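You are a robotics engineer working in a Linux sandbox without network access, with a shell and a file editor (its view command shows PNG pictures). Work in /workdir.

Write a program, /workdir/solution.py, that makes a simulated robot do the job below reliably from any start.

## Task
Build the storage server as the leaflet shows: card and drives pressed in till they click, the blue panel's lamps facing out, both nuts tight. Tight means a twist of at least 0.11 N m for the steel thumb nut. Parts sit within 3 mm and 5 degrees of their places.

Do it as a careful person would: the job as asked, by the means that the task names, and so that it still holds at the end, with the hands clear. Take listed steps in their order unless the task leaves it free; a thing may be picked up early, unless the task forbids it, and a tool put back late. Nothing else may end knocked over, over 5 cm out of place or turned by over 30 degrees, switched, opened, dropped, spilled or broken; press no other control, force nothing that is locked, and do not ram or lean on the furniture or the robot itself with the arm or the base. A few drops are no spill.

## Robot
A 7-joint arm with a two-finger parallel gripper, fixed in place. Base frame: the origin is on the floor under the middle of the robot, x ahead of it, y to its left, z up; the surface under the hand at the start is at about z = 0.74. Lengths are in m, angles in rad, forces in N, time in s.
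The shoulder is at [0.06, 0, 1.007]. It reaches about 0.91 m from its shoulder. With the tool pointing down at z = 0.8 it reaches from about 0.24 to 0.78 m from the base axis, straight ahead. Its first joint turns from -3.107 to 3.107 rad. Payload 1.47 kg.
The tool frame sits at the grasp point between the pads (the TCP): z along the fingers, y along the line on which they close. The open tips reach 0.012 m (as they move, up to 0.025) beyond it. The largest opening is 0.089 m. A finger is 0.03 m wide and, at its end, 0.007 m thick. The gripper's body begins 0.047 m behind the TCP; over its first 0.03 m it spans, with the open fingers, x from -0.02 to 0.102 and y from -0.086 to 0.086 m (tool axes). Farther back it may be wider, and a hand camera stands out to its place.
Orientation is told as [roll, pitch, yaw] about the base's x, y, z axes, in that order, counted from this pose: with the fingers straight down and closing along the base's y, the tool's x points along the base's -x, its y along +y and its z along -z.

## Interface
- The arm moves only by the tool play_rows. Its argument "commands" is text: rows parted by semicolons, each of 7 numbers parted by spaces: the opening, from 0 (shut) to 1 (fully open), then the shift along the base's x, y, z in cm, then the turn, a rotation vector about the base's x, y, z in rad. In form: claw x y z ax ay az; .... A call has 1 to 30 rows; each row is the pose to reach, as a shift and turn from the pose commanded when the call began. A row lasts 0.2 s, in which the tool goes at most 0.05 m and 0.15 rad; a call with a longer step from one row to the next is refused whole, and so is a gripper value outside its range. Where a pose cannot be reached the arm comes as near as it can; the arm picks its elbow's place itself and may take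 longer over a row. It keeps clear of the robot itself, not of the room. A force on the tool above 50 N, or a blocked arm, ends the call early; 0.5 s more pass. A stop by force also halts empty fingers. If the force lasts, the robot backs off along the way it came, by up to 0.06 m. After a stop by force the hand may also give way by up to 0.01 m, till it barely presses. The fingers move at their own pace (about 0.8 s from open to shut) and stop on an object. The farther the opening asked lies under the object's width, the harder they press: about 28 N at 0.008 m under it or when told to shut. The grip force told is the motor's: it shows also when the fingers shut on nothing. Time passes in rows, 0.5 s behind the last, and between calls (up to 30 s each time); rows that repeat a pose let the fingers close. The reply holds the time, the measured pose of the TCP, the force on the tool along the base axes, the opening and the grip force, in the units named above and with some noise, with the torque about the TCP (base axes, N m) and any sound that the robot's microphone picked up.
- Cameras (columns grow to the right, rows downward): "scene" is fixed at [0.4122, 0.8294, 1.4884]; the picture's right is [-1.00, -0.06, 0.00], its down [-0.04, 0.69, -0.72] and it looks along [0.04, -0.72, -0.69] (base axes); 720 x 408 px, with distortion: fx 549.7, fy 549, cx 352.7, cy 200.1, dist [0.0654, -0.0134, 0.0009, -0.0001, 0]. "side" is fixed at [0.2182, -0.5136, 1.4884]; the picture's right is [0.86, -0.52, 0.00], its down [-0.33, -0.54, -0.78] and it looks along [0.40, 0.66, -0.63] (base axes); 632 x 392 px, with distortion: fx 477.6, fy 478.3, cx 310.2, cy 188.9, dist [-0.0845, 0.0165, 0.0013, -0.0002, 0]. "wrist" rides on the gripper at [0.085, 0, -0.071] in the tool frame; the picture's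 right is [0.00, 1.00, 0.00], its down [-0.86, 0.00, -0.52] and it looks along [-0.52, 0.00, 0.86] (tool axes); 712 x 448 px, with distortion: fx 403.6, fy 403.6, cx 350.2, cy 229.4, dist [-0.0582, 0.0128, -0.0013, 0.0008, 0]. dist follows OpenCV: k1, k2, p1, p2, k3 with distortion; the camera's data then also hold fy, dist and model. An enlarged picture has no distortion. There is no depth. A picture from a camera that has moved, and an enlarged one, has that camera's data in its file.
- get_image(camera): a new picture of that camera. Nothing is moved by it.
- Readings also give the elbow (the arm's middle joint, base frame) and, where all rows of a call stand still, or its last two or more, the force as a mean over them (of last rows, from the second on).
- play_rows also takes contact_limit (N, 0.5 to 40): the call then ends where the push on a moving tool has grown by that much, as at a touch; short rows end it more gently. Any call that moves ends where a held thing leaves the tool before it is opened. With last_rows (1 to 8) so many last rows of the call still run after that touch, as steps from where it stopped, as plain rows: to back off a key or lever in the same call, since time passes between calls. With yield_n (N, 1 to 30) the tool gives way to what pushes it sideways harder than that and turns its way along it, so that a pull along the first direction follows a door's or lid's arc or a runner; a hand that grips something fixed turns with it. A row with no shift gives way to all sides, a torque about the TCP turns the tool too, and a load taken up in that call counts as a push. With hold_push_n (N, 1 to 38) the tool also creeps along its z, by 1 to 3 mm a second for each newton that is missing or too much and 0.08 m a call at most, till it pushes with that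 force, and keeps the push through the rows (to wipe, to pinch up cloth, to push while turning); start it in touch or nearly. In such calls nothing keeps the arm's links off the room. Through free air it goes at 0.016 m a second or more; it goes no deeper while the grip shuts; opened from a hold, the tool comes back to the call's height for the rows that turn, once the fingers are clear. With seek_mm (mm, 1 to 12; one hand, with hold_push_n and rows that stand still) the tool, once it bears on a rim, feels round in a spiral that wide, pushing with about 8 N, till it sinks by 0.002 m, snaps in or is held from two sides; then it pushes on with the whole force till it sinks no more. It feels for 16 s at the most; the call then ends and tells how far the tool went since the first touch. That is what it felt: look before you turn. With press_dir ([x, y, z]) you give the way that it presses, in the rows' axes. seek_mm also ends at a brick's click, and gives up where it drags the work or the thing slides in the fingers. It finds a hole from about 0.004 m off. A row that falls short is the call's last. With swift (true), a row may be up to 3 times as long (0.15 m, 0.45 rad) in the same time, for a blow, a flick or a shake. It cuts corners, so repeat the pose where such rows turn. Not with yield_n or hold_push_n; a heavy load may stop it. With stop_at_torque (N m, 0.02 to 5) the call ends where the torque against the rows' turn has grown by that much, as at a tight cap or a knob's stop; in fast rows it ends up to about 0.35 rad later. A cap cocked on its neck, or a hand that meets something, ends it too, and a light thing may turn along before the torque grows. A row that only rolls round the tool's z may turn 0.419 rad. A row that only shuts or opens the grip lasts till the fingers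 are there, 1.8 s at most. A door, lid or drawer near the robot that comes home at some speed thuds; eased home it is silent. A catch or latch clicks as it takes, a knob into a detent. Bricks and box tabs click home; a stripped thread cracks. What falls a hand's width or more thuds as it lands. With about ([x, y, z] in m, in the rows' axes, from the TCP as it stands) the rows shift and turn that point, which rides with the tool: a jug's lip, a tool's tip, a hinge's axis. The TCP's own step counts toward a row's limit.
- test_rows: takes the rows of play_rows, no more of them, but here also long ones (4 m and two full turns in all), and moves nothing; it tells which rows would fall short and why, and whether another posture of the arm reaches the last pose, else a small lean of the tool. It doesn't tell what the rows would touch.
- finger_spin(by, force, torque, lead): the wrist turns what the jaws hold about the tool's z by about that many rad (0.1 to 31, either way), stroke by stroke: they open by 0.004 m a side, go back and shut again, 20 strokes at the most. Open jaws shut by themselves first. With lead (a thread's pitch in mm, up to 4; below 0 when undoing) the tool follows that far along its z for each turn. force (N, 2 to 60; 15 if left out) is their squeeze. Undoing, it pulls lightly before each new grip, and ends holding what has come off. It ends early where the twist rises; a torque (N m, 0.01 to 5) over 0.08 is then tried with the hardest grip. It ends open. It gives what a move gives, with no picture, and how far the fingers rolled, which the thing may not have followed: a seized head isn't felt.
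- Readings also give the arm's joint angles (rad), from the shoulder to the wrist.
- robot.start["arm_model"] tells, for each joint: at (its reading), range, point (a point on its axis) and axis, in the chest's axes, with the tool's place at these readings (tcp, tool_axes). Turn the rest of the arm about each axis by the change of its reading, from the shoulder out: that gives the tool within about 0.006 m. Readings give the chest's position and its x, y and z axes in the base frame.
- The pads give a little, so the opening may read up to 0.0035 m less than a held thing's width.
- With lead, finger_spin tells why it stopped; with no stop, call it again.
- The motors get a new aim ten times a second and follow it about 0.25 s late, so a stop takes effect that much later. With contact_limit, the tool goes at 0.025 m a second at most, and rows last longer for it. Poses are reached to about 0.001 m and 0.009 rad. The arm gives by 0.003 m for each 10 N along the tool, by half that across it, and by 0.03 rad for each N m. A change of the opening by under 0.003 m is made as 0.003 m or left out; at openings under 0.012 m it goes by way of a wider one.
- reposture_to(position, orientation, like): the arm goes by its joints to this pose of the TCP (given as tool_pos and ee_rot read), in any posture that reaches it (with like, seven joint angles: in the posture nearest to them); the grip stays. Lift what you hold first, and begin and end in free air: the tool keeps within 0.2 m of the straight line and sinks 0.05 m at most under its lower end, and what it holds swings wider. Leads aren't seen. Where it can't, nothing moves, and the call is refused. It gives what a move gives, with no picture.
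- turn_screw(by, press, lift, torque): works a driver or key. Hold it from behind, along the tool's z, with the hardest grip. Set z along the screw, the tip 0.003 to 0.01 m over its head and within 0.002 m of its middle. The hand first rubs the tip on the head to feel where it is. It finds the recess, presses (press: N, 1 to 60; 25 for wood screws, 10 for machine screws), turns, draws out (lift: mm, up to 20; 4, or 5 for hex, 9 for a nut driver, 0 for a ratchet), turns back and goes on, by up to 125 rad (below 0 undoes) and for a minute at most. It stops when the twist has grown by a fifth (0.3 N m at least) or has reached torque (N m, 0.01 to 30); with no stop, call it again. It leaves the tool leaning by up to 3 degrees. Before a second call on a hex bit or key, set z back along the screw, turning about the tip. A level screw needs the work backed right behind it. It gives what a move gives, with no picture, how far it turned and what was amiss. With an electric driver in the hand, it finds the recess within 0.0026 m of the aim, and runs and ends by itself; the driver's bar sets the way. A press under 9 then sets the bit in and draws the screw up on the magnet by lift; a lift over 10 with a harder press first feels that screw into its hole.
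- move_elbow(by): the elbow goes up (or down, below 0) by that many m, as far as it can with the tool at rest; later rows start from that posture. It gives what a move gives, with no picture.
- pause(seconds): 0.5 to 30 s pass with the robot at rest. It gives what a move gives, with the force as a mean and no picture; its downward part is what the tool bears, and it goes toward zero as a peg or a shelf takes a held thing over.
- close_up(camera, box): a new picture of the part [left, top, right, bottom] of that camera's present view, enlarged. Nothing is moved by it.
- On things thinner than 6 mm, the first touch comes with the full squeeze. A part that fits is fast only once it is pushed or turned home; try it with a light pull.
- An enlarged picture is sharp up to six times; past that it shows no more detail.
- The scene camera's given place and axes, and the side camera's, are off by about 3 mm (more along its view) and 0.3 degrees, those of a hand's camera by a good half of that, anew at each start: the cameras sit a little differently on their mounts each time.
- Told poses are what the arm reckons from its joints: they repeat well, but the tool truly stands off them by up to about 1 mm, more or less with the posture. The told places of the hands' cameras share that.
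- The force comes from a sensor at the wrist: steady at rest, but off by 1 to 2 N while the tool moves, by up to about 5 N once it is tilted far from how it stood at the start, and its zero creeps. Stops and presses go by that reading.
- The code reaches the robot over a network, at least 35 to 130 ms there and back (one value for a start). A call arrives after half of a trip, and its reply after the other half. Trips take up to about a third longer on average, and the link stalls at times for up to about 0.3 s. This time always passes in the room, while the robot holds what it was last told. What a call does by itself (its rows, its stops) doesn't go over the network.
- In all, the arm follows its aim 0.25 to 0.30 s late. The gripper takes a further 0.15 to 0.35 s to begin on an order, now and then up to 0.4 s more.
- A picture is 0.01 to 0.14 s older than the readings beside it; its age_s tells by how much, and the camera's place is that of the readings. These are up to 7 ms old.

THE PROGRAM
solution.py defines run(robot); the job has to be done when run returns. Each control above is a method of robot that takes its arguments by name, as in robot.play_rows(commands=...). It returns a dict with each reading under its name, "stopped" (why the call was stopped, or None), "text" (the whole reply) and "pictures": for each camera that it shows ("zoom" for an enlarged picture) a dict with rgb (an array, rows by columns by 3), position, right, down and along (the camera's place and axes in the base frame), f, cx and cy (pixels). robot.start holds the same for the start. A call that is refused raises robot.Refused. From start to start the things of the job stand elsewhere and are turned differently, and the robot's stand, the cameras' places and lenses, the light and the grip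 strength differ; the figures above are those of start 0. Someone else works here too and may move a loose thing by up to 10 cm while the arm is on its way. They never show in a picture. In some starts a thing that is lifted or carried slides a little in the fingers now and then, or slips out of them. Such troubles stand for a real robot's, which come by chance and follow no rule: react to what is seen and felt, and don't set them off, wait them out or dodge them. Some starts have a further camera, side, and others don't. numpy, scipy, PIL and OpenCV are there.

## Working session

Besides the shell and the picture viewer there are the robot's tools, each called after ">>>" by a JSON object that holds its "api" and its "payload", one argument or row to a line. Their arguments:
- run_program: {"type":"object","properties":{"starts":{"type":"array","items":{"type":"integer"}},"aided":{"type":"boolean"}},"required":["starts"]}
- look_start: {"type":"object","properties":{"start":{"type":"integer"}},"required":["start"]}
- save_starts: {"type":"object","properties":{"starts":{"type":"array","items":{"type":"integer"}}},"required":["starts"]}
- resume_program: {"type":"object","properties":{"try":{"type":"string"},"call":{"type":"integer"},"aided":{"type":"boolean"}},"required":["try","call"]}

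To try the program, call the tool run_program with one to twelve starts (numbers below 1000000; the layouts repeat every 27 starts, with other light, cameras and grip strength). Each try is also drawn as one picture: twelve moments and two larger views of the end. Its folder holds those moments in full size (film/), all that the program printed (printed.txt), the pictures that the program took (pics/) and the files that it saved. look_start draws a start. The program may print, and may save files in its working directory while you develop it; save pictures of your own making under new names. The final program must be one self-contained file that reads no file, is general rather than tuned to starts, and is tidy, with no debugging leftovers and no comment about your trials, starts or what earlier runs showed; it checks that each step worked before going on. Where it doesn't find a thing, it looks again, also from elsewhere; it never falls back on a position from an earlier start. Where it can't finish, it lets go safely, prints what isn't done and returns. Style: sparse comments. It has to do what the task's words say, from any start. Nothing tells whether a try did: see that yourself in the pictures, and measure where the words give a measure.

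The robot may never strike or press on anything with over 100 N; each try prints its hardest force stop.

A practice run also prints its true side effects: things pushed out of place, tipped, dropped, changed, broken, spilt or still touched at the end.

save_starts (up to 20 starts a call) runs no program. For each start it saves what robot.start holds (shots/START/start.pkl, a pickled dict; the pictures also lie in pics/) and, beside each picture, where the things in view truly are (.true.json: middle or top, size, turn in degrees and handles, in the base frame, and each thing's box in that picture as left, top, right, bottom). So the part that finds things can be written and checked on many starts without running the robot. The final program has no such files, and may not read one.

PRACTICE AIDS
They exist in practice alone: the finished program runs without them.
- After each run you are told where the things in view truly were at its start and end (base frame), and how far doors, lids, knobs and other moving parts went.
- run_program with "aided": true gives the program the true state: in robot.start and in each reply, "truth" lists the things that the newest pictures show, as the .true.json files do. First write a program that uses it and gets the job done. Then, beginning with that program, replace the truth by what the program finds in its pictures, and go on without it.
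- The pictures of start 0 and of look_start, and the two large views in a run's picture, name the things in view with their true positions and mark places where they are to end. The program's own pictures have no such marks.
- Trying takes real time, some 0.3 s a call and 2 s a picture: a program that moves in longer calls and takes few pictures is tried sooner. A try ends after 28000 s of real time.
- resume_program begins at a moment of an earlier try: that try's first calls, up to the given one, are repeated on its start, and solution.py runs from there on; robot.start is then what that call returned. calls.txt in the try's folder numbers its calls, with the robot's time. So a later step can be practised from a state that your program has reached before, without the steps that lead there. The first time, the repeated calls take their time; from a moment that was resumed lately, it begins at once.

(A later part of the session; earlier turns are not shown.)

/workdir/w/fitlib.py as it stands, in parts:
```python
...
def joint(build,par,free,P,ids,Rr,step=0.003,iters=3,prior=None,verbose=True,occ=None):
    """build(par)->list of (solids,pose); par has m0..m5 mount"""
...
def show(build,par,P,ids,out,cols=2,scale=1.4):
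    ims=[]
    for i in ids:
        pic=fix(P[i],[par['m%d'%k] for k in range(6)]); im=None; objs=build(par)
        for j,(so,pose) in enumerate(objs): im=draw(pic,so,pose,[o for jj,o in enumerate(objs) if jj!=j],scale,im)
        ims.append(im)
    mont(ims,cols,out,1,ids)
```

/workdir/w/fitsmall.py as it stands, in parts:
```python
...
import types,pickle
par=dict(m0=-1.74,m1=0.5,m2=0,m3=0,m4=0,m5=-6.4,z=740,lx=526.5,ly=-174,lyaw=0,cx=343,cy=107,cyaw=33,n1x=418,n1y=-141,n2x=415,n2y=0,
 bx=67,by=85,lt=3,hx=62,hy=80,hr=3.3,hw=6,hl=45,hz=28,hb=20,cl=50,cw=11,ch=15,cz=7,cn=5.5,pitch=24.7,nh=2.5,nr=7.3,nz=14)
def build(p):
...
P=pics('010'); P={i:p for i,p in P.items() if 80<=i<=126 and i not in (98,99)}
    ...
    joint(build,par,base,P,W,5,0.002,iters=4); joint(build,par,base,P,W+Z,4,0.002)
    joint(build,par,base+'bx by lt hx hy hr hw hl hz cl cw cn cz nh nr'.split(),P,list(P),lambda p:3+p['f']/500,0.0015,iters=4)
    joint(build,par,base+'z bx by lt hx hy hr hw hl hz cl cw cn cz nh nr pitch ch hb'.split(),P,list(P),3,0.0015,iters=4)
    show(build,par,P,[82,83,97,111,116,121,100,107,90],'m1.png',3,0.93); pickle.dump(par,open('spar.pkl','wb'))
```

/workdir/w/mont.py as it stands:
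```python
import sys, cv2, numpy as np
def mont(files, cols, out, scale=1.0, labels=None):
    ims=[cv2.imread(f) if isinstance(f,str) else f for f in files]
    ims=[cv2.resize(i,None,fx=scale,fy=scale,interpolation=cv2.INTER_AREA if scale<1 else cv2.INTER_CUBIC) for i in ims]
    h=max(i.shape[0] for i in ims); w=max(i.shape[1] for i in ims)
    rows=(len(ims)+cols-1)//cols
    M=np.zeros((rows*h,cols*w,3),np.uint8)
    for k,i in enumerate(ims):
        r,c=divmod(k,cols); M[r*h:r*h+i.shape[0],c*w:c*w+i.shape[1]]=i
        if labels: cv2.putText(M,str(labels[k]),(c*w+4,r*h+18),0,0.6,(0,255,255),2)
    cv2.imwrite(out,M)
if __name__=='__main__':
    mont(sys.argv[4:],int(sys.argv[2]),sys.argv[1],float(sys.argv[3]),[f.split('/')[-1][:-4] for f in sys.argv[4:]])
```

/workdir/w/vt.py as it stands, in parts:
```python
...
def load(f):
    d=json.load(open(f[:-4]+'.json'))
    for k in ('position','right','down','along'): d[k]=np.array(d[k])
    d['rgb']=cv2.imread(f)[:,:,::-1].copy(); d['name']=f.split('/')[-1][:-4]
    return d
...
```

View /workdir/w/m1.png

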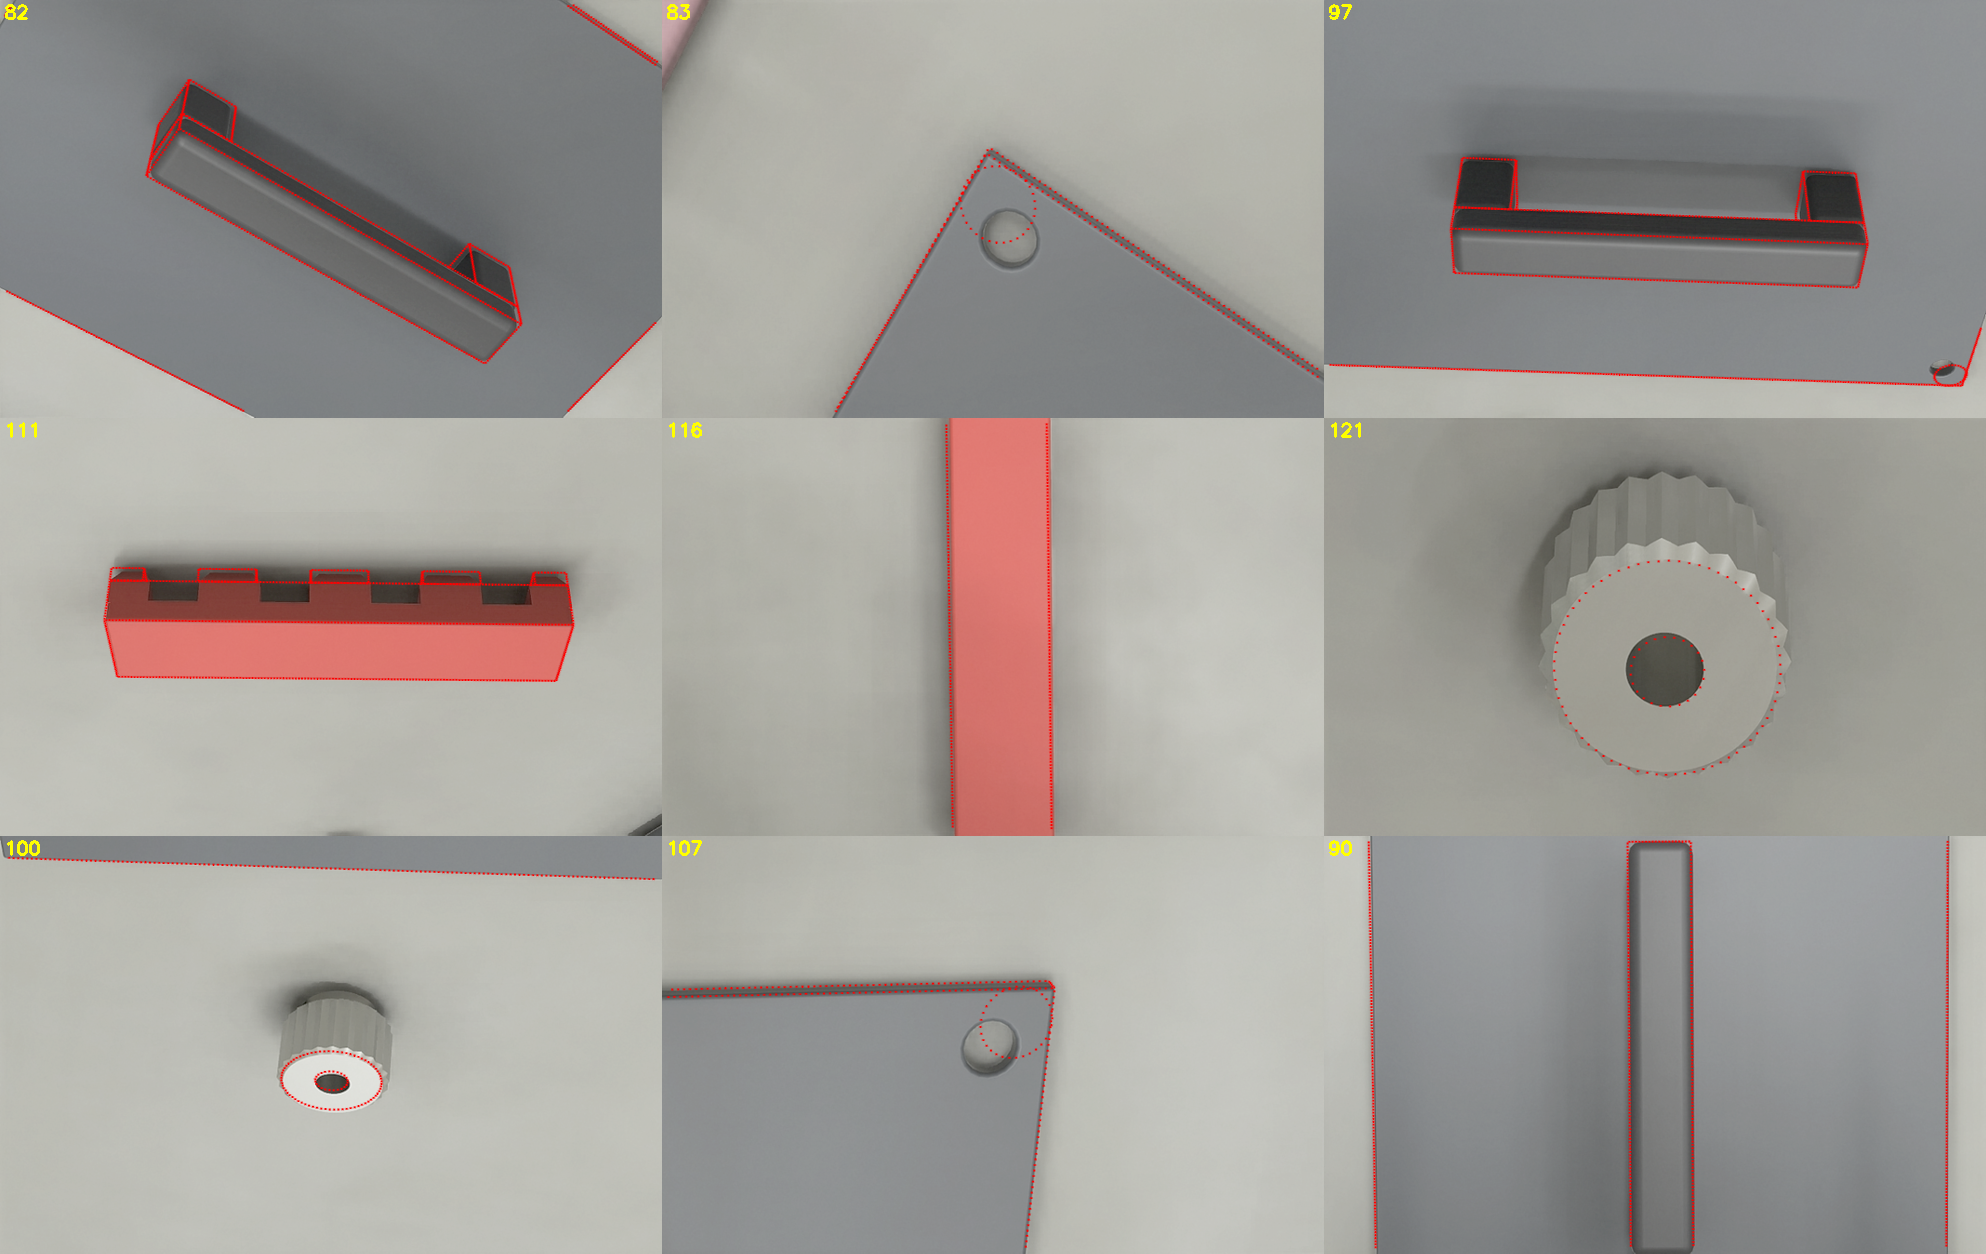

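```bash
cd /workdir/w; sed -i 's/m0=-1.74,m1=0.5,m2=0,m3=0,m4=0,m5=-6.4/m0=-2,m1=0,m2=2.8,m3=-1.5,m4=3,m5=-0.5/; s/hx=62,hy=80,hr=3.3,hw=6/hx=60,hy=78,hr=3.3,hw=6.8/; s/cz=7,cn=5.5/cz=8,cn=5.3/; s/nh=2.5,nr=7.3/nh=2.6,nr=8.0/; s/lyaw=0,/lyaw=0.5,/' fitsmall.py; sed -i "s/'z bx by lt hx hy hr hw hl hz cl cw cn cz nh nr pitch ch hb'/'lt hx hy hr hw hl hz cl cw cn cz nh nr pitch ch hb'/; s/'bx by lt hx/'lt hx/" fitsmall.py; python3 fitsmall.py
cat > ff2.py <<'E'
from fitframe import *
sp=pickle.load(open('spar.pkl','rb'))
for k in range(6): par['m%d'%k]=sp['m%d'%k]
par.update(bz=8,px=60,py=78,pz=123,flz=12,cz=16,dz=46,fz=38,sz=53,kz=18,yaw=6.3,x=552,y=48.1,core=4.9,cy0=-33.7,cy1=2,pitch=24.5,ky=-60,fy=47.5,sy=66,pcx=53,pc0=-66.5,pc1=43.5)
W=[i for i in P if 'dist' in P[i]]; Z=[i for i in P if i not in W and P[i]['f']<1500]
base=['x','y','yaw']; M=['m%d'%i for i in range(6)]
joint(frame,par,base,P,W,3,iters=3)
joint(frame,par,base+'pz bz px py dz fz sz kz cz flz pitch dy ky fy sy'.split(),P,W,2,iters=4)
rest=[k for k in par if k not in base+M+['z','bx','by']]
joint(frame,par,base+rest,P,Z,4,0.004,iters=4)
show(frame,par,P,[11,22,8,21],'m1.png'); pickle.dump(par,open('fpar.pkl','wb'))
E
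time python3 ff2.py
```

```text
n 4941 med 0.4 {'m0': -1.79, 'm1': -0.44, 'm2': 2.88, 'm3': -2.88, 'm4': 2.67, 'm5': 0.26, 'lx': 526.62, 'ly': -173.22, 'lyaw': 0.5, 'cx': 342.96, 'cy': 106.72, 'cyaw': 32.69, 'n1x': 418.32, 'n1y': -140.19, 'n2x': 415.27, 'n2y': 0.67}
n 9163 med 0.46 {'m0': -1.88, 'm1': -0.7, 'm2': 2.76, 'm3': -3.29, 'm4': 2.43, 'm5': 0.31, 'lx': 526.6, 'ly': -173.23, 'lyaw': 0.52, 'cx': 343.05, 'cy': 106.71, 'cyaw': 32.61, 'n1x': 418.23, 'n1y': -140.19, 'n2x': 415.36, 'n2y': 0.54}
n 12931 med 0.45 {'m0': -1.99, 'm1': -0.42, 'm2': 2.66, 'm3': -2.36, 'm4': 2.59, 'm5': -0.58, 'lx': 526.57, 'ly': -173.17, 'lyaw': 0.56, 'cx': 343.07, 'cy': 106.94, 'cyaw': 32.71, 'n1x': 418.15, 'n1y': -140.31, 'n2x': 415.54, 'n2y': 0.66, 'lt': 2.99, 'hx': 60.05, 'hy': 78.1, 'hr': 3.33, 'hw': 6.78, 'hl': 44.64, 'hz': 26.57, 'cl': 49.92, 'cw': 10.93, 'cn': 5.54, 'cz': 5.52, 'nh': 2.73, 'nr': 8.29}
n 12705 med 0.41 {'m0': -1.93, 'm1': -0.73, 'm2': 2.91, 'm3': -3.07, 'm4': 2.5, 'm5': 0.39, 'lx': 526.57, 'ly': -173.17, 'lyaw': 0.5, 'cx': 342.82, 'cy': 107.23, 'cyaw': 32.68, 'n1x': 418.34, 'n1y': -140.24, 'n2x': 415.51, 'n2y': 0.66, 'lt': 2.84, 'hx': 60.06, 'hy': 78.1, 'hr': 3.32, 'hw': 6.77, 'hl': 44.6, 'hz': 26.4, 'cl': 49.95, 'cw': 10.9, 'cn': 5.87, 'cz': 3.72, 'nh': 2.84, 'nr': 8.28, 'pitch': 24.42, 'ch': 14.39, 'hb': 19.74}
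n 22595 med 0.73 {'x': 551.43, 'y': 48.33, 'yaw': 6.05}
n 22469 med 0.52 {'x': 551.43, 'y': 48.47, 'yaw': 6.05, 'pz': 124.11, 'bz': 11.95, 'px': 60.03, 'py': 78.04, 'dz': 47.42, 'fz': 40.77, 'sz': 53.47, 'kz': 22.58, 'cz': 16.46, 'flz': 11.94, 'pitch': 24.17, 'dy': -6.04, 'ky': -59.82, 'fy': 47.4, 'sy': 66.1}
n 18626 med 0.92 {'x': 551.52, 'y': 48.7, 'yaw': 6.1, 'bz': 12.17, 'px': 59.94, 'py': 78.06, 'core': 5.0, 'pz': 124.14, 'fin': 5.54, 'gr': 1.93, 'c': 0.96, 'h': 2.26, 'stud': 135.72, 'pitch': 24.22, 'fl': 4.83, 'flz': 12.41, 'cw': 1.3, 'cy0': -33.94, 'cy1': 2.33, 'cz': 16.18, 'dy': -6.13, 'dl': 35.45, 'dw': 5.32, 'wall': 2.93, 'dz': 48.39, 'dd': 4.68, 'gc': 0.91, 'gh': 1.77, 'fy': 47.15, 'fw': 7.86, 'fx': 40.43, 'fd': 5.0, 'fz': 42.43, 'sy': 66.14, 'sw': 1.99, 'sx': 40.43, 'sd': 4.93, 'sz': 55.11, 'ky': -60.13, 'kx0': -23.11, 'kx1': 23.27, 'kw': 4.08, 'kz': 22.8, 'ki': 1.94, 'kj': 2.06, 'pcx': 52.99, 'pc0': -66.4, 'pc1': 43.43}
real	0m18.348s
user	0m19.015s
sys	0m0.744s
```

View /workdir/w/m1.png

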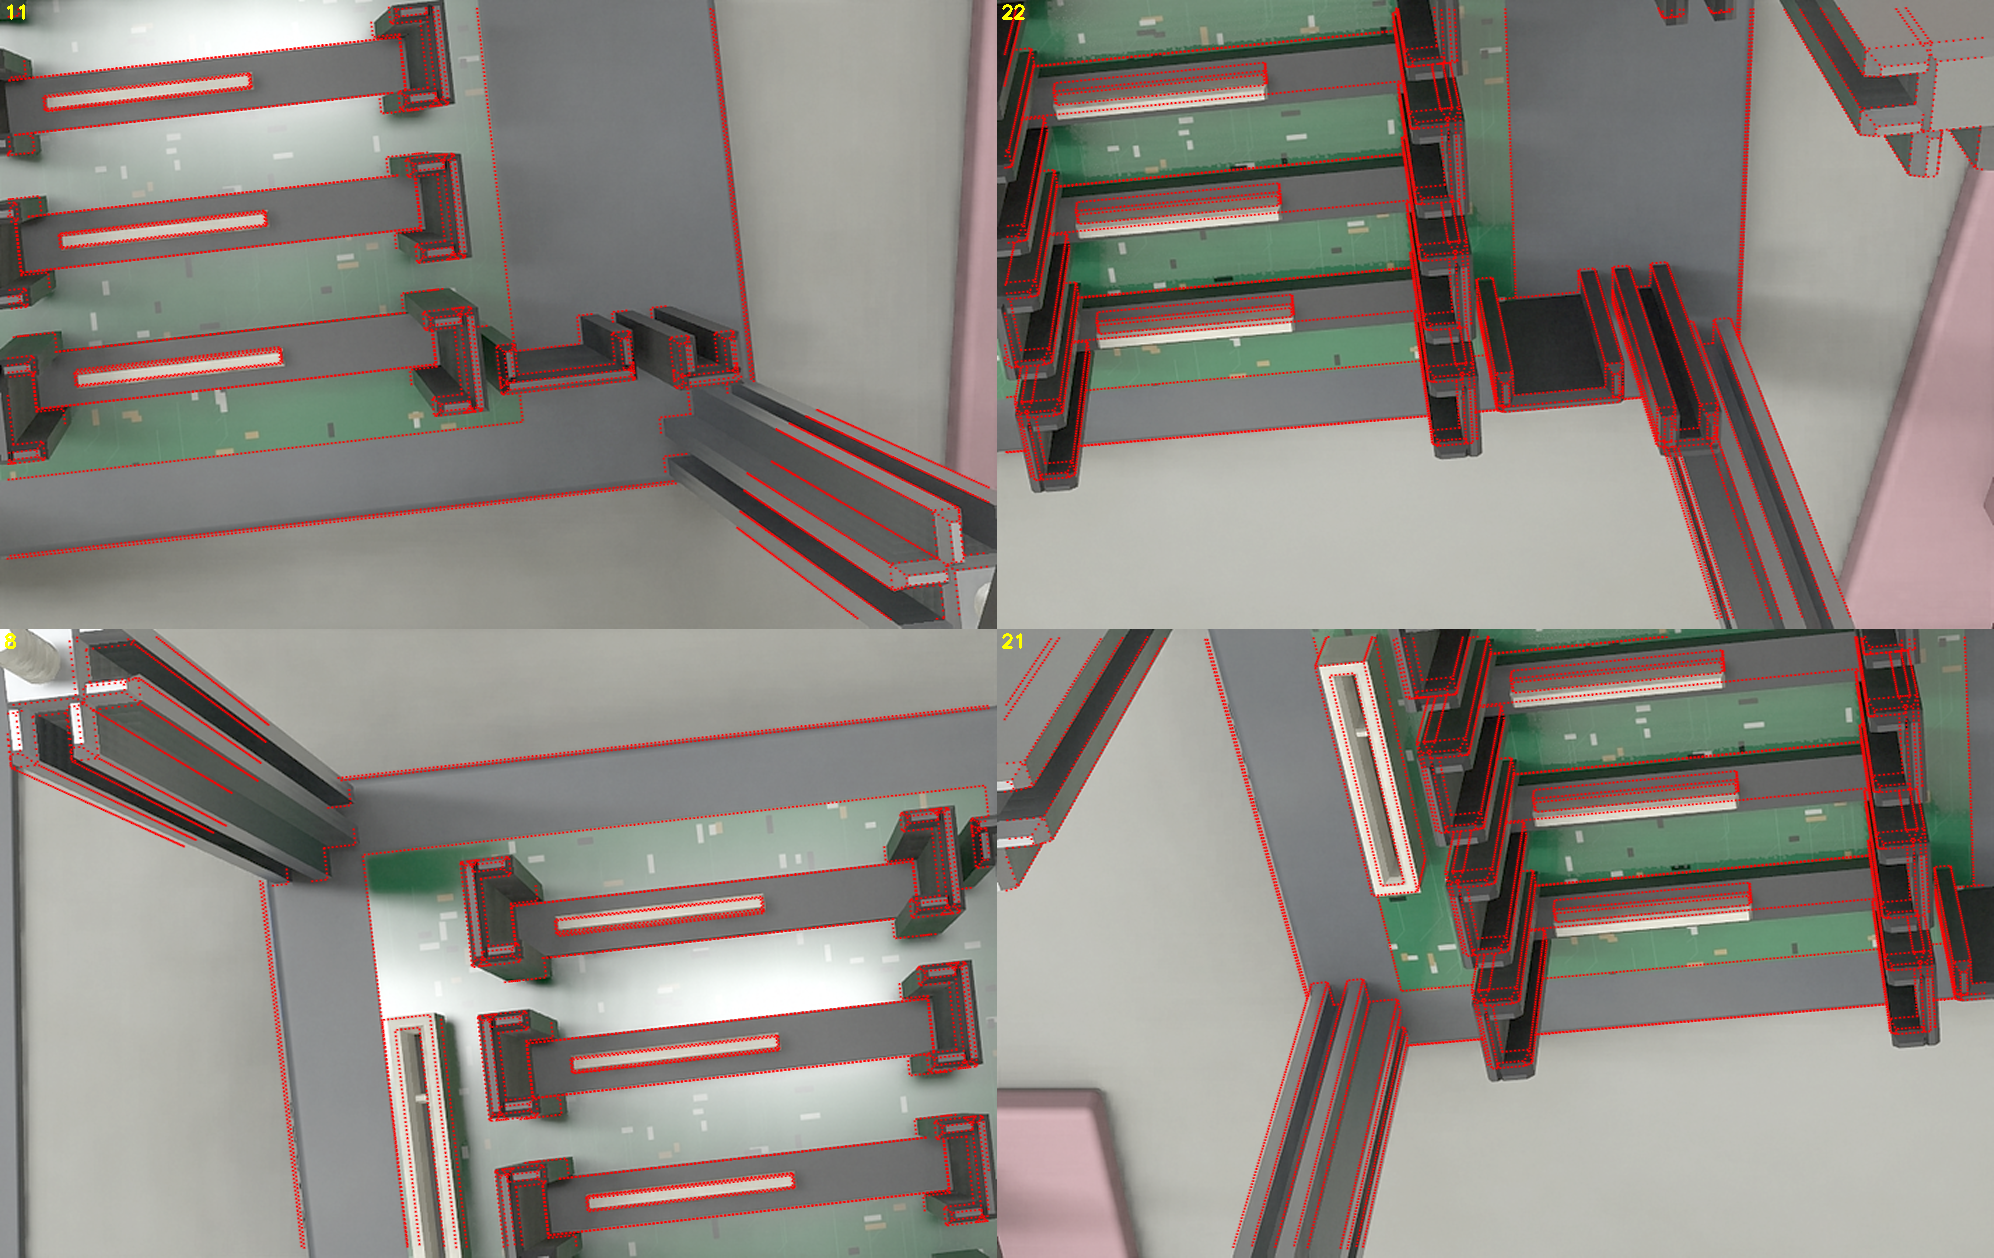

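```bash
cd /workdir; ls; ls w; cat w/base2.py; wc -l w/*.py
```

```text
pics
runs
shots
solution.py
start0
w
base.py
base2.py
cal7.py
ff2.py
fitframe.py
fitlib.py
fitsmall.py
fpar.pkl
geo.py
m1.png
m2.png
m3.png
mont.py
spar.pkl
vt.py
import numpy as np, cv2, json, pickle
from scipy.spatial.transform import Rotation as Rot
R0=np.diag([-1.,1,-1])
CAM=np.array([0.085,0,-0.071]); LOOK=np.array([-0.5157,0,0.8568])
def rz(a): return Rot.from_euler('z',a).as_matrix()
def pose_of(r):
    return np.array(r['tool_pos'],float), Rot.from_euler('xyz',r['ee_rot']).as_matrix()@R0
def ori(yaw=0,pitch=0,roll=0):
    return Rot.from_euler('xyz',[roll,pitch,yaw]).as_matrix()@R0
def proj(pic,P):
    d=np.asarray(P,float)-pic['position']; z=d@pic['along']; x=d@pic['right']/z; y=d@pic['down']/z
    if 'dist' in pic:
        k1,k2,p1,p2,k3=pic['dist']; r2=x*x+y*y; s=1+k1*r2+k2*r2*r2
        x,y=x*s+2*p1*x*y+p2*(r2+2*x*x),y*s+p1*(r2+2*y*y)+2*p2*x*y
    return np.stack([pic['cx']+pic['f']*x,pic['cy']+pic.get('fy',pic['f'])*y],-1)
def az(p): return np.arctan2(p[1],p[0]-0.06)
def yaw_of(R): return np.arctan2(-R[0,1],R[1,1])
class Arm:
    def __init__(s,robot):
        s.r=robot; s.take(robot.start); s.p,s.R=s.mp,s.mR; s.g=min(1,robot.start['width']/0.089)
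    def take(s,r):
        s.last=r; s.mp,s.mR=pose_of(r); return r
    def rows(s,L,**kw):
        r=s.take(s.r.play_rows(commands=';'.join(' '.join('%.5f'%v for v in (g,*(np.array(d)*100),*w)) for g,d,w in L),**kw))
        s.g=L[-1][0]
        if 'on the row' in r['text']:
            d=np.array(L[-1][1]); f=np.clip((s.mp-s.p)@d/max(d@d,1e-12),0,1); s.p=s.p+f*d; s.R=Rot.from_rotvec(np.array(L[-1][2])*f).as_matrix()@s.R
        elif r['stopped'] or 'short' in r['text'] or kw.get('hold_push_n') or kw.get('yield_n'):
            s.p,s.R=s.mp,s.mR; s.say('RESYNC')
        else:
            s.p=s.p+L[-1][1]; s.R=Rot.from_rotvec(L[-1][2]).as_matrix()@s.R
        return r
    def rel(s,d=(0,0,0),w=(0,0,0),g=None,step=0.045,hold=0,**kw):
        d=np.array(d,float); w=np.array(w,float); s.g=s.g if g is None else g
        n=max(1,int(np.ceil(max(np.linalg.norm(d)/step,np.linalg.norm(w)/0.14))))
        return s.rows([(s.g,d*k/n,w*k/n) for k in list(range(1,n+1))+[n]*hold],**kw)
    def go(s,p,R=None,g=None,**kw):
        p=np.array(p,float); R=s.R if R is None else R
        a0=(yaw_of(s.R)-az(s.p))%(2*np.pi)+az(s.p); a1=(yaw_of(R)-az(p))%(2*np.pi)+az(p)
        if abs(a1-a0)>2.5:
            s.rel((p-s.p)/2,[0,0,(a1-a0)/2],g,**kw)
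        s.rel(p-s.p,Rot.from_matrix(R@s.R.T).as_rotvec(),g,**kw)
        s.e=(np.round((s.mp-p)*1000,1),np.round(Rot.from_matrix(s.mR@R.T).as_rotvec()*1000))
        return s.last
    def home(s,p,yaw):
        j7=np.pi-(yaw-az(p))%(2*np.pi)
        s.p,s.R=np.array(p,float),ori(yaw)
        return s.take(s.r.reposture_to(position=list(p),orientation=[0,0,yaw],like=[az(p),0,0,1.8,0,1.5,j7]))
    def say(s,tag=''):
        r=s.last; print(tag,r['clock'],r['tool_pos'],r['ee_rot'],'F',r['force'],r['moment'],'w',r['width'],r['grasp_force'],'q',r['joint angles'],r['stopped'],[l for l in r['text'].split('\n') if l.split(':')[0] not in ('clock','tool_pos','ee_rot','force','moment','width','grasp_force','joint angles','elbow','chest position','chest axes',"joints allow a turn about the tool's z of")])
def zoom(robot,pic,Q,z):
    u,v=proj(pic,Q); w,h=356/z,224/z
    u=np.clip(u,w,712-w); v=np.clip(v,h,448-h)
    return robot.close_up(camera='wrist',box=[int(u-w),int(v-h),int(u+w),int(v+h)])
def look(a,robot,P,dist,yaw,pitch,zooms=(),**kw):
    R=ori(yaw,pitch); p=np.array(P)-R@LOOK*dist-R@CAM
    r=a.go(p,R,hold=1,**kw)
    g=robot.get_image(camera='wrist'); pic=g['pictures']['wrist']
    print('look',a.e,r['joint angles'])
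    for Q,z in zooms: zoom(robot,pic,Q,z)
    return g
   41 w/base.py
   61 w/base2.py
   39 w/cal7.py
   11 w/ff2.py
   37 w/fitframe.py
   35 w/fitlib.py
   22 w/fitsmall.py
   66 w/geo.py
   13 w/mont.py
   43 w/vt.py
  368 total
```

```bash
cd /workdir; cat w/vt.py w/geo.py w/fitlib.py w/fitframe.py w/ff2.py
```

```text
import sys,glob,json,numpy as np,cv2
sys.path.insert(0,'/workdir/w')
from base import *
from mont import mont
def load(f):
    d=json.load(open(f[:-4]+'.json'))
    for k in ('position','right','down','along'): d[k]=np.array(d[k])
    d['rgb']=cv2.imread(f)[:,:,::-1].copy(); d['name']=f.split('/')[-1][:-4]
    return d
def pics(run,kinds=('wrist','zoom')):
    return {int(f.split('/')[-1].split('_')[0]):load(f) for f in sorted(glob.glob(f'/workdir/runs/{run}*/pics/*.png')) if f[:-4].split('_')[-1] in kinds}
def ortho(pic,o,ex,ey,xr,yr,res,grid=5,gain=1.0,lab=True):
    xs=np.arange(xr[0],xr[1],res); ys=np.arange(yr[1],yr[0],-res)
    X,Y=np.meshgrid(xs,ys); P=np.array(o)+X[...,None]*np.array(ex)/1000+Y[...,None]*np.array(ey)/1000
    uv=proj(pic,P).astype(np.float32)
    im=cv2.remap(pic['rgb'][:,:,::-1],uv[...,0],uv[...,1],cv2.INTER_CUBIC)
    if gain!=1: im=(255*(im/255.)**(1/gain)).astype(np.uint8)
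    if grid:
        o2=im.copy()
        for x in np.arange(np.ceil(xr[0]/grid)*grid,xr[1],grid):
            c=int(round((x-xr[0])/res)); cv2.line(o2,(c,0),(c,im.shape[0]),(0,255,255),1)
            if lab: cv2.putText(im,'%g'%x,(c+1,im.shape[0]-3),0,0.35,(0,0,255),1); cv2.putText(o2,'%g'%x,(c+1,im.shape[0]-3),0,0.35,(0,0,255),1)
        for y in np.arange(np.ceil(yr[0]/grid)*grid,yr[1],grid):
            c=int(round((yr[1]-y)/res)); cv2.line(o2,(0,c),(im.shape[1],c),(0,255,255),1)
            if lab: cv2.putText(im,'%g'%y,(1,c-2),0,0.35,(0,0,255),1); cv2.putText(o2,'%g'%y,(1,c-2),0,0.35,(0,0,255),1)
        im=cv2.addWeighted(im,0.75,o2,0.25,0)
    return im
def ray(pic,uv):
    uv=np.asarray(uv,float); x=(uv[...,0]-pic['cx'])/pic['f']; y=(uv[...,1]-pic['cy'])/pic.get('fy',pic['f'])
    if 'dist' in pic:
        k1,k2,p1,p2,k3=pic['dist']; x0,y0=x.copy(),y.copy()
        for _ in range(8):
            r2=x*x+y*y; s=1+k1*r2+k2*r2*r2
            x,y=(x0-2*p1*x*y-p2*(r2+2*x*x))/s,(y0-p1*(r2+2*y*y)-2*p2*x*y)/s
    d=x[...,None]*pic['right']+y[...,None]*pic['down']+pic['along']
    return d/np.linalg.norm(d,axis=-1,keepdims=True)
def fix(p,x):
    x=np.asarray(x,float)
    q=dict(p); R=np.c_[p['right'],p['down'],p['along']]; U,_,V=np.linalg.svd(R); R=U@V
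    q['position']=p['position']+R@x[:3]/1000; R=R@Rot.from_rotvec(x[3:6]/1000).as_matrix()
    q['right'],q['down'],q['along']=R.T; return q
def hit(p,uv,z):
    d=ray(p,uv); return p['position']+d*((z-p['position'][2])/d[...,2])[...,None]
import numpy as np, cv2
from scipy.spatial.transform import Rotation as Rot
from vt import proj, ray, fix

def block(x0,x1,y0,y1,z0,z1,c=0,h=None):
    x0,x1=sorted((x0,x1)); y0,y1=sorted((y0,y1)); h=c if h is None else h
    ring=lambda i,z:[(x0+i,y0+i,z),(x1-i,y0+i,z),(x1-i,y1-i,z),(x0+i,y1-i,z)]
    return loft([ring(0,z0),ring(0,z1-h),ring(c,z1)] if c else [ring(0,z0),ring(0,z1)])
def loft(rings,ribs=True):
    V=np.array(rings,float)/1000; W=np.roll(V,-1,1)
    e=[np.stack([V,W],2).reshape(-1,2,3)]
    if ribs: e.append(np.stack([V[:-1],V[1:]],2).reshape(-1,2,3))
    n=np.cross(W[:-1]-V[:-1],V[1:]-V[:-1]).reshape(-1,3); n/=np.linalg.norm(n,axis=1,keepdims=True)
    pl=np.r_[np.c_[n,(n*V[:-1].reshape(-1,3)).sum(1)],[[0,0,-1,-V[0,0,2]],[0,0,1,V[-1,0,2]]]]
    return np.concatenate(e),pl
def line(pts,closed=True):
    V=np.array(pts,float)/1000; e=np.stack([V,np.roll(V,-1,0)],1)
    return (e if closed else e[:-1]),None
def circ(x,y,z,r,n=16):
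    return [(x+r*np.cos(a),y+r*np.sin(a),z) for a in np.arange(n)*2*np.pi/n]
def hidden(planes,P,C):
    out=np.zeros(len(P),bool); D=C-P
    for pl in planes:
        num=pl[:,3]-5e-5-P@pl[:,:3].T; den=D@pl[:,:3].T
        with np.errstate(divide='ignore',invalid='ignore'): t=num/den
        lo=np.where(den<0,t,0).max(1); hi=np.where(den>=0,t,1).min(1)
        out|=np.maximum(lo,0)<hi
    return out
def lift(pic):
    if 'lift' not in pic: pic['lift']=cv2.GaussianBlur(np.sqrt(pic['rgb'].astype(np.float32)+4)*16,(0,0),0.7)
    return pic['lift']
def profile(pic,uv,n,R):
    s=np.arange(-R-1,R+1.01,0.5); t=n[:,::-1]*[1,-1]; img=lift(pic); acc=0
    for k in (-2,-1,0,1,2):
        q=(uv[:,None]+n[:,None]*s[None,:,None]+k*t[:,None]).astype(np.float32)
        acc=acc+cv2.remap(img,q[...,0],q[...,1],cv2.INTER_LINEAR,borderMode=cv2.BORDER_REPLICATE)/5
    return s[1:-1],np.linalg.norm(acc[:,2:]-acc[:,:-2],axis=2)/np.sqrt(3)
def find(pic,uv,n,R,floor=1.2):
    s,g=profile(pic,uv,n,R)
    peak=(g[:,1:-1]>=g[:,:-2])&(g[:,1:-1]>g[:,2:])&(g[:,1:-1]>floor)
    sc=peak*g[:,1:-1]/(g[:,1:-1]+4)*np.exp(-0.5*(s[1:-1]/(0.6*R))**2)
    k=sc.argmax(1)+1; i=np.arange(len(uv)); a,b,c=g[i,k-1],g[i,k],g[i,k+1]
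    return s[k]+0.25*(a-c)/np.minimum(a-2*b+c,-1e-6)*(sc.max(1)>0), (sc.max(1)>0)*b/(b+4)
def samples(solids,step):
    E=np.concatenate([s[0] for s in solids]); L=np.linalg.norm(E[:,1]-E[:,0],axis=1)
    m=np.maximum(np.round(L/step),1).astype(int)*(L>0.0008)
    idx=np.repeat(np.arange(len(E)),m); f=np.concatenate([(np.arange(k)+.5)/k for k in m if k])
    return idx,f
def points(solids,idx,f):
    E=np.concatenate([s[0] for s in solids]); d=E[idx,1]-E[idx,0]
    return E[idx,0]+d*f[:,None], d/np.linalg.norm(d,axis=1,keepdims=True)
def T(x,y,z,yaw,rx=0,ry=0):
    return Rot.from_euler('xyz',[rx,ry,yaw]).as_matrix(),np.array([x,y,z],float)
def view(pic,solids,pose,P,D,occ=()):
    R,t=pose; W=P@R.T+t; uv=proj(pic,W); tg=proj(pic,W+D@R.T*1e-3)-uv; l=np.linalg.norm(tg,axis=1)
    ok=(uv[:,0]>5)&(uv[:,0]<706)&(uv[:,1]>5)&(uv[:,1]<442)&((W-pic['position'])@pic['along']>0.02)&(l>0.25*l.max())
    k=np.nonzero(ok)[0]
    k=k[~hidden([s[1] for s in solids if s[1] is not None],P[k],(pic['position']-t)@R)]
    for so,(R2,t2) in occ:
        k=k[~hidden([s[1] for s in so if s[1] is not None],(W[k]-t2)@R2,(pic['position']-t2)@R2)]
    return k,uv[k],(tg/np.maximum(l,1e-9)[:,None])[k][:,::-1]*[1,-1]
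def draw(pic,solids,pose,occ=(),scale=1.4,im=None):
    idx,f=samples(solids,0.0007); P,D=points(solids,idx,f); k,uv,n=view(pic,solids,pose,P,D,occ)
    if im is None: im=cv2.resize((255*(pic['rgb'][:,:,::-1]/255.)**0.6).astype(np.uint8),None,fx=scale,fy=scale,interpolation=cv2.INTER_CUBIC)
    for u,v in (uv+.5)*scale-.5: cv2.circle(im,(int(u*8),int(v*8)),4,(0,0,255),-1,cv2.LINE_AA,3)
    return im
from geo import *
from vt import *
def joint(build,par,free,P,ids,Rr,step=0.003,iters=3,prior=None,verbose=True,occ=None):
    """build(par)->list of (solids,pose); par has m0..m5 mount"""
    for it in range(iters):
        objs=build(par); S=[samples(o[0],step) for o in objs]; M=[]
        mount=lambda p:[p['m%d'%i] for i in range(6)]
        for i in ids:
            pic=fix(P[i],mount(par)); pic['lift']=lift(P[i])
            for j,(so,pose) in enumerate(objs):
                Q,D=points(so,*S[j]); k,uv,n=view(pic,so,pose,Q,D,[o for jj,o in enumerate(objs) if jj!=j])
                if len(k)<3: continue
                d,w=find(pic,uv,n,Rr if np.isscalar(Rr) else Rr(pic)); g=w>0
                M.append((i,j,k[g],uv[g]+n[g]*d[g,None],n[g],w[g]))
        def res(p):
            objs=build(p); W=[points(o[0],*S[j])[0]@o[1][0].T+o[1][1] for j,o in enumerate(objs)]
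            C={i:fix(P[i],mount(p)) for i in ids}
            return np.concatenate([((proj(C[i],W[j][k])-uv)*n).sum(1) for i,j,k,uv,n,w in M])
        w0=np.concatenate([m[5] for m in M]); r=res(par); J=[]
        for f in free:
            q=dict(par); q[f]+=0.01; J.append((res(q)-r)/0.01)
        J=np.array(J).T; dx=np.zeros(len(free))
        for k in range(8):
            e=r+J@dx; sc=max(0.4,1.0*np.median(abs(e))); w=w0/(1+(e/sc)**2)
            H=J.T@(J*w[:,None])+np.eye(len(free))*0.5; dx=-np.linalg.solve(H,J.T@(w*r))
        for f,d in zip(free,dx): par[f]+=d
    if verbose: print('n',len(r),'med',round(np.median(abs(e)),2),{f:round(float(par[f]),2) for f in free})
    return par
def show(build,par,P,ids,out,cols=2,scale=1.4):
    ims=[]
    for i in ids:
        pic=fix(P[i],[par['m%d'%k] for k in range(6)]); im=None; objs=build(par)
        for j,(so,pose) in enumerate(objs): im=draw(pic,so,pose,[o for jj,o in enumerate(objs) if jj!=j],scale,im)
        ims.append(im)
    mont(ims,cols,out,1,ids)
from fitlib import *
import types,pickle
par=dict(m0=-1.74,m1=1.14,m2=-0.5,m3=0,m4=0,m5=-6.4,x=552,y=48.3,z=740,yaw=6.1,
 bx=67,by=85,bz=10,px=62,py=80,core=5,pz=121,fin=5.5,gr=2.1,c=0.9,h=2.2,stud=135,
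 pitch=24.7,fl=4.8,flz=14,cw=1.5,cy0=-34.5,cy1=2.2,cz=18,dy=-5.5,dl=35.5,dw=5.3,wall=3,dz=42,dd=4.5,gc=0.8,gh=1.5,
 fy=48,fw=8,fx=40.5,fd=4.5,fz=40,sy=66.5,sw=2,sx=40.5,sd=4.5,sz=52,
 ky=-60.5,kx0=-23.5,kx1=23.5,kw=4,kz=20,ki=2,kj=2,pcx=53.5,pc0=-67,pc1=44)
def frame(p):
    p=types.SimpleNamespace(**p); S=[block(-p.bx,p.bx,-p.by,p.by,0,p.bz,0.6)]
    def U(cx,cy,half,gap,deep,top,along_x):
        for s in (-1,1):
            for a0,a1,b0,b1 in ((half,half+p.wall,-gap-p.wall,gap+p.wall),(half-deep,half+1.8,gap,gap+p.wall),(half-deep,half+1.8,-gap-p.wall,-gap)):
                S.append(block(cx+s*a0,cx+s*a1,cy+b0,cy+b1,p.bz,top,p.gc,p.gh) if along_x else block(cx+b0,cx+b1,cy+s*a0,cy+s*a1,p.bz,top,p.gc,p.gh))
    for sx in (-1,1):
        for sy in (-1,1):
            X,Y=sx*p.px,sy*p.py
            S.append(block(X-p.core,X+p.core,Y-p.core,Y+p.core,p.bz,p.pz,p.c,p.h))
            for s in (-1,1):
                S.append(block(X+s*p.gr,X+s*p.core,Y-sy*(p.core-1),Y-sy*(p.core+p.fin),p.bz,p.pz,p.c,p.h))
                S.append(block(X-sx*(p.core-1),X-sx*(p.core+p.fin),Y+s*p.gr,Y+s*p.core,p.bz,p.pz,p.c,p.h))
            if sx==sy:
                S.append((line(circ(X,Y,p.stud,1.55,8))[0],block(X-2.3,X+2.3,Y-2.3,Y+2.3,p.pz,p.stud-0.5)[1]))
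    for k in range(4):
        X=(k-1.5)*p.pitch
        S.append(block(X-p.fl,X+p.fl,p.dy-p.dl,p.dy+p.dl,p.bz,p.flz)); S.append(block(X-p.cw,X+p.cw,p.cy0,p.cy1,p.flz,p.cz,0.3,0.8))
        U(X,p.dy,p.dl,p.dw,p.dd,p.dz,False)
    U(0,p.fy,p.fx,p.fw,p.fd,p.fz,True); U(0,p.sy,p.sx,p.sw,p.sd,p.sz,True)
    S.append(block(p.kx0,p.kx1,p.ky-p.kw,p.ky+p.kw,p.bz,p.kz))
    S.append(line([(p.kx0+p.ki,p.ky-p.kj,p.kz),(p.kx1-p.ki,p.ky-p.kj,p.kz),(p.kx1-p.ki,p.ky+p.kj,p.kz),(p.kx0+p.ki,p.ky+p.kj,p.kz)]))
    S.append(line([(-p.pcx,p.pc0,p.bz+.1),(p.pcx,p.pc0,p.bz+.1),(p.pcx,p.pc1,p.bz+.1),(-p.pcx,p.pc1,p.bz+.1)]))
    return [(S,T(p.x/1000,p.y/1000,p.z/1000,np.radians(p.yaw)))]
P=pics('007'); P.pop(0)
if __name__=='__main__':
    W=[i for i in P if 'dist' in P[i]]; Z=[i for i in P if i not in W and P[i]['f']<1500]
    base=['m%d'%i for i in range(6)]+['x','y','z','yaw']
    joint(frame,par,base,P,W,4,iters=4); joint(frame,par,base+['pz','bz'],P,W,2.5)
    show(frame,par,P,[11,22,8,21],'m1.png'); pickle.dump(par,open('fpar.pkl','wb'))
from fitframe import *
sp=pickle.load(open('spar.pkl','rb'))
for k in range(6): par['m%d'%k]=sp['m%d'%k]
par.update(bz=8,px=60,py=78,pz=123,flz=12,cz=16,dz=46,fz=38,sz=53,kz=18,yaw=6.3,x=552,y=48.1,core=4.9,cy0=-33.7,cy1=2,pitch=24.5,ky=-60,fy=47.5,sy=66,pcx=53,pc0=-66.5,pc1=43.5)
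W=[i for i in P if 'dist' in P[i]]; Z=[i for i in P if i not in W and P[i]['f']<1500]
base=['x','y','yaw']; M=['m%d'%i for i in range(6)]
joint(frame,par,base,P,W,3,iters=3)
joint(frame,par,base+'pz bz px py dz fz sz kz cz flz pitch dy ky fy sy'.split(),P,W,2,iters=4)
rest=[k for k in par if k not in base+M+['z','bx','by']]
joint(frame,par,base+rest,P,Z,4,0.004,iters=4)
show(frame,par,P,[11,22,8,21],'m1.png'); pickle.dump(par,open('fpar.pkl','wb'))
```

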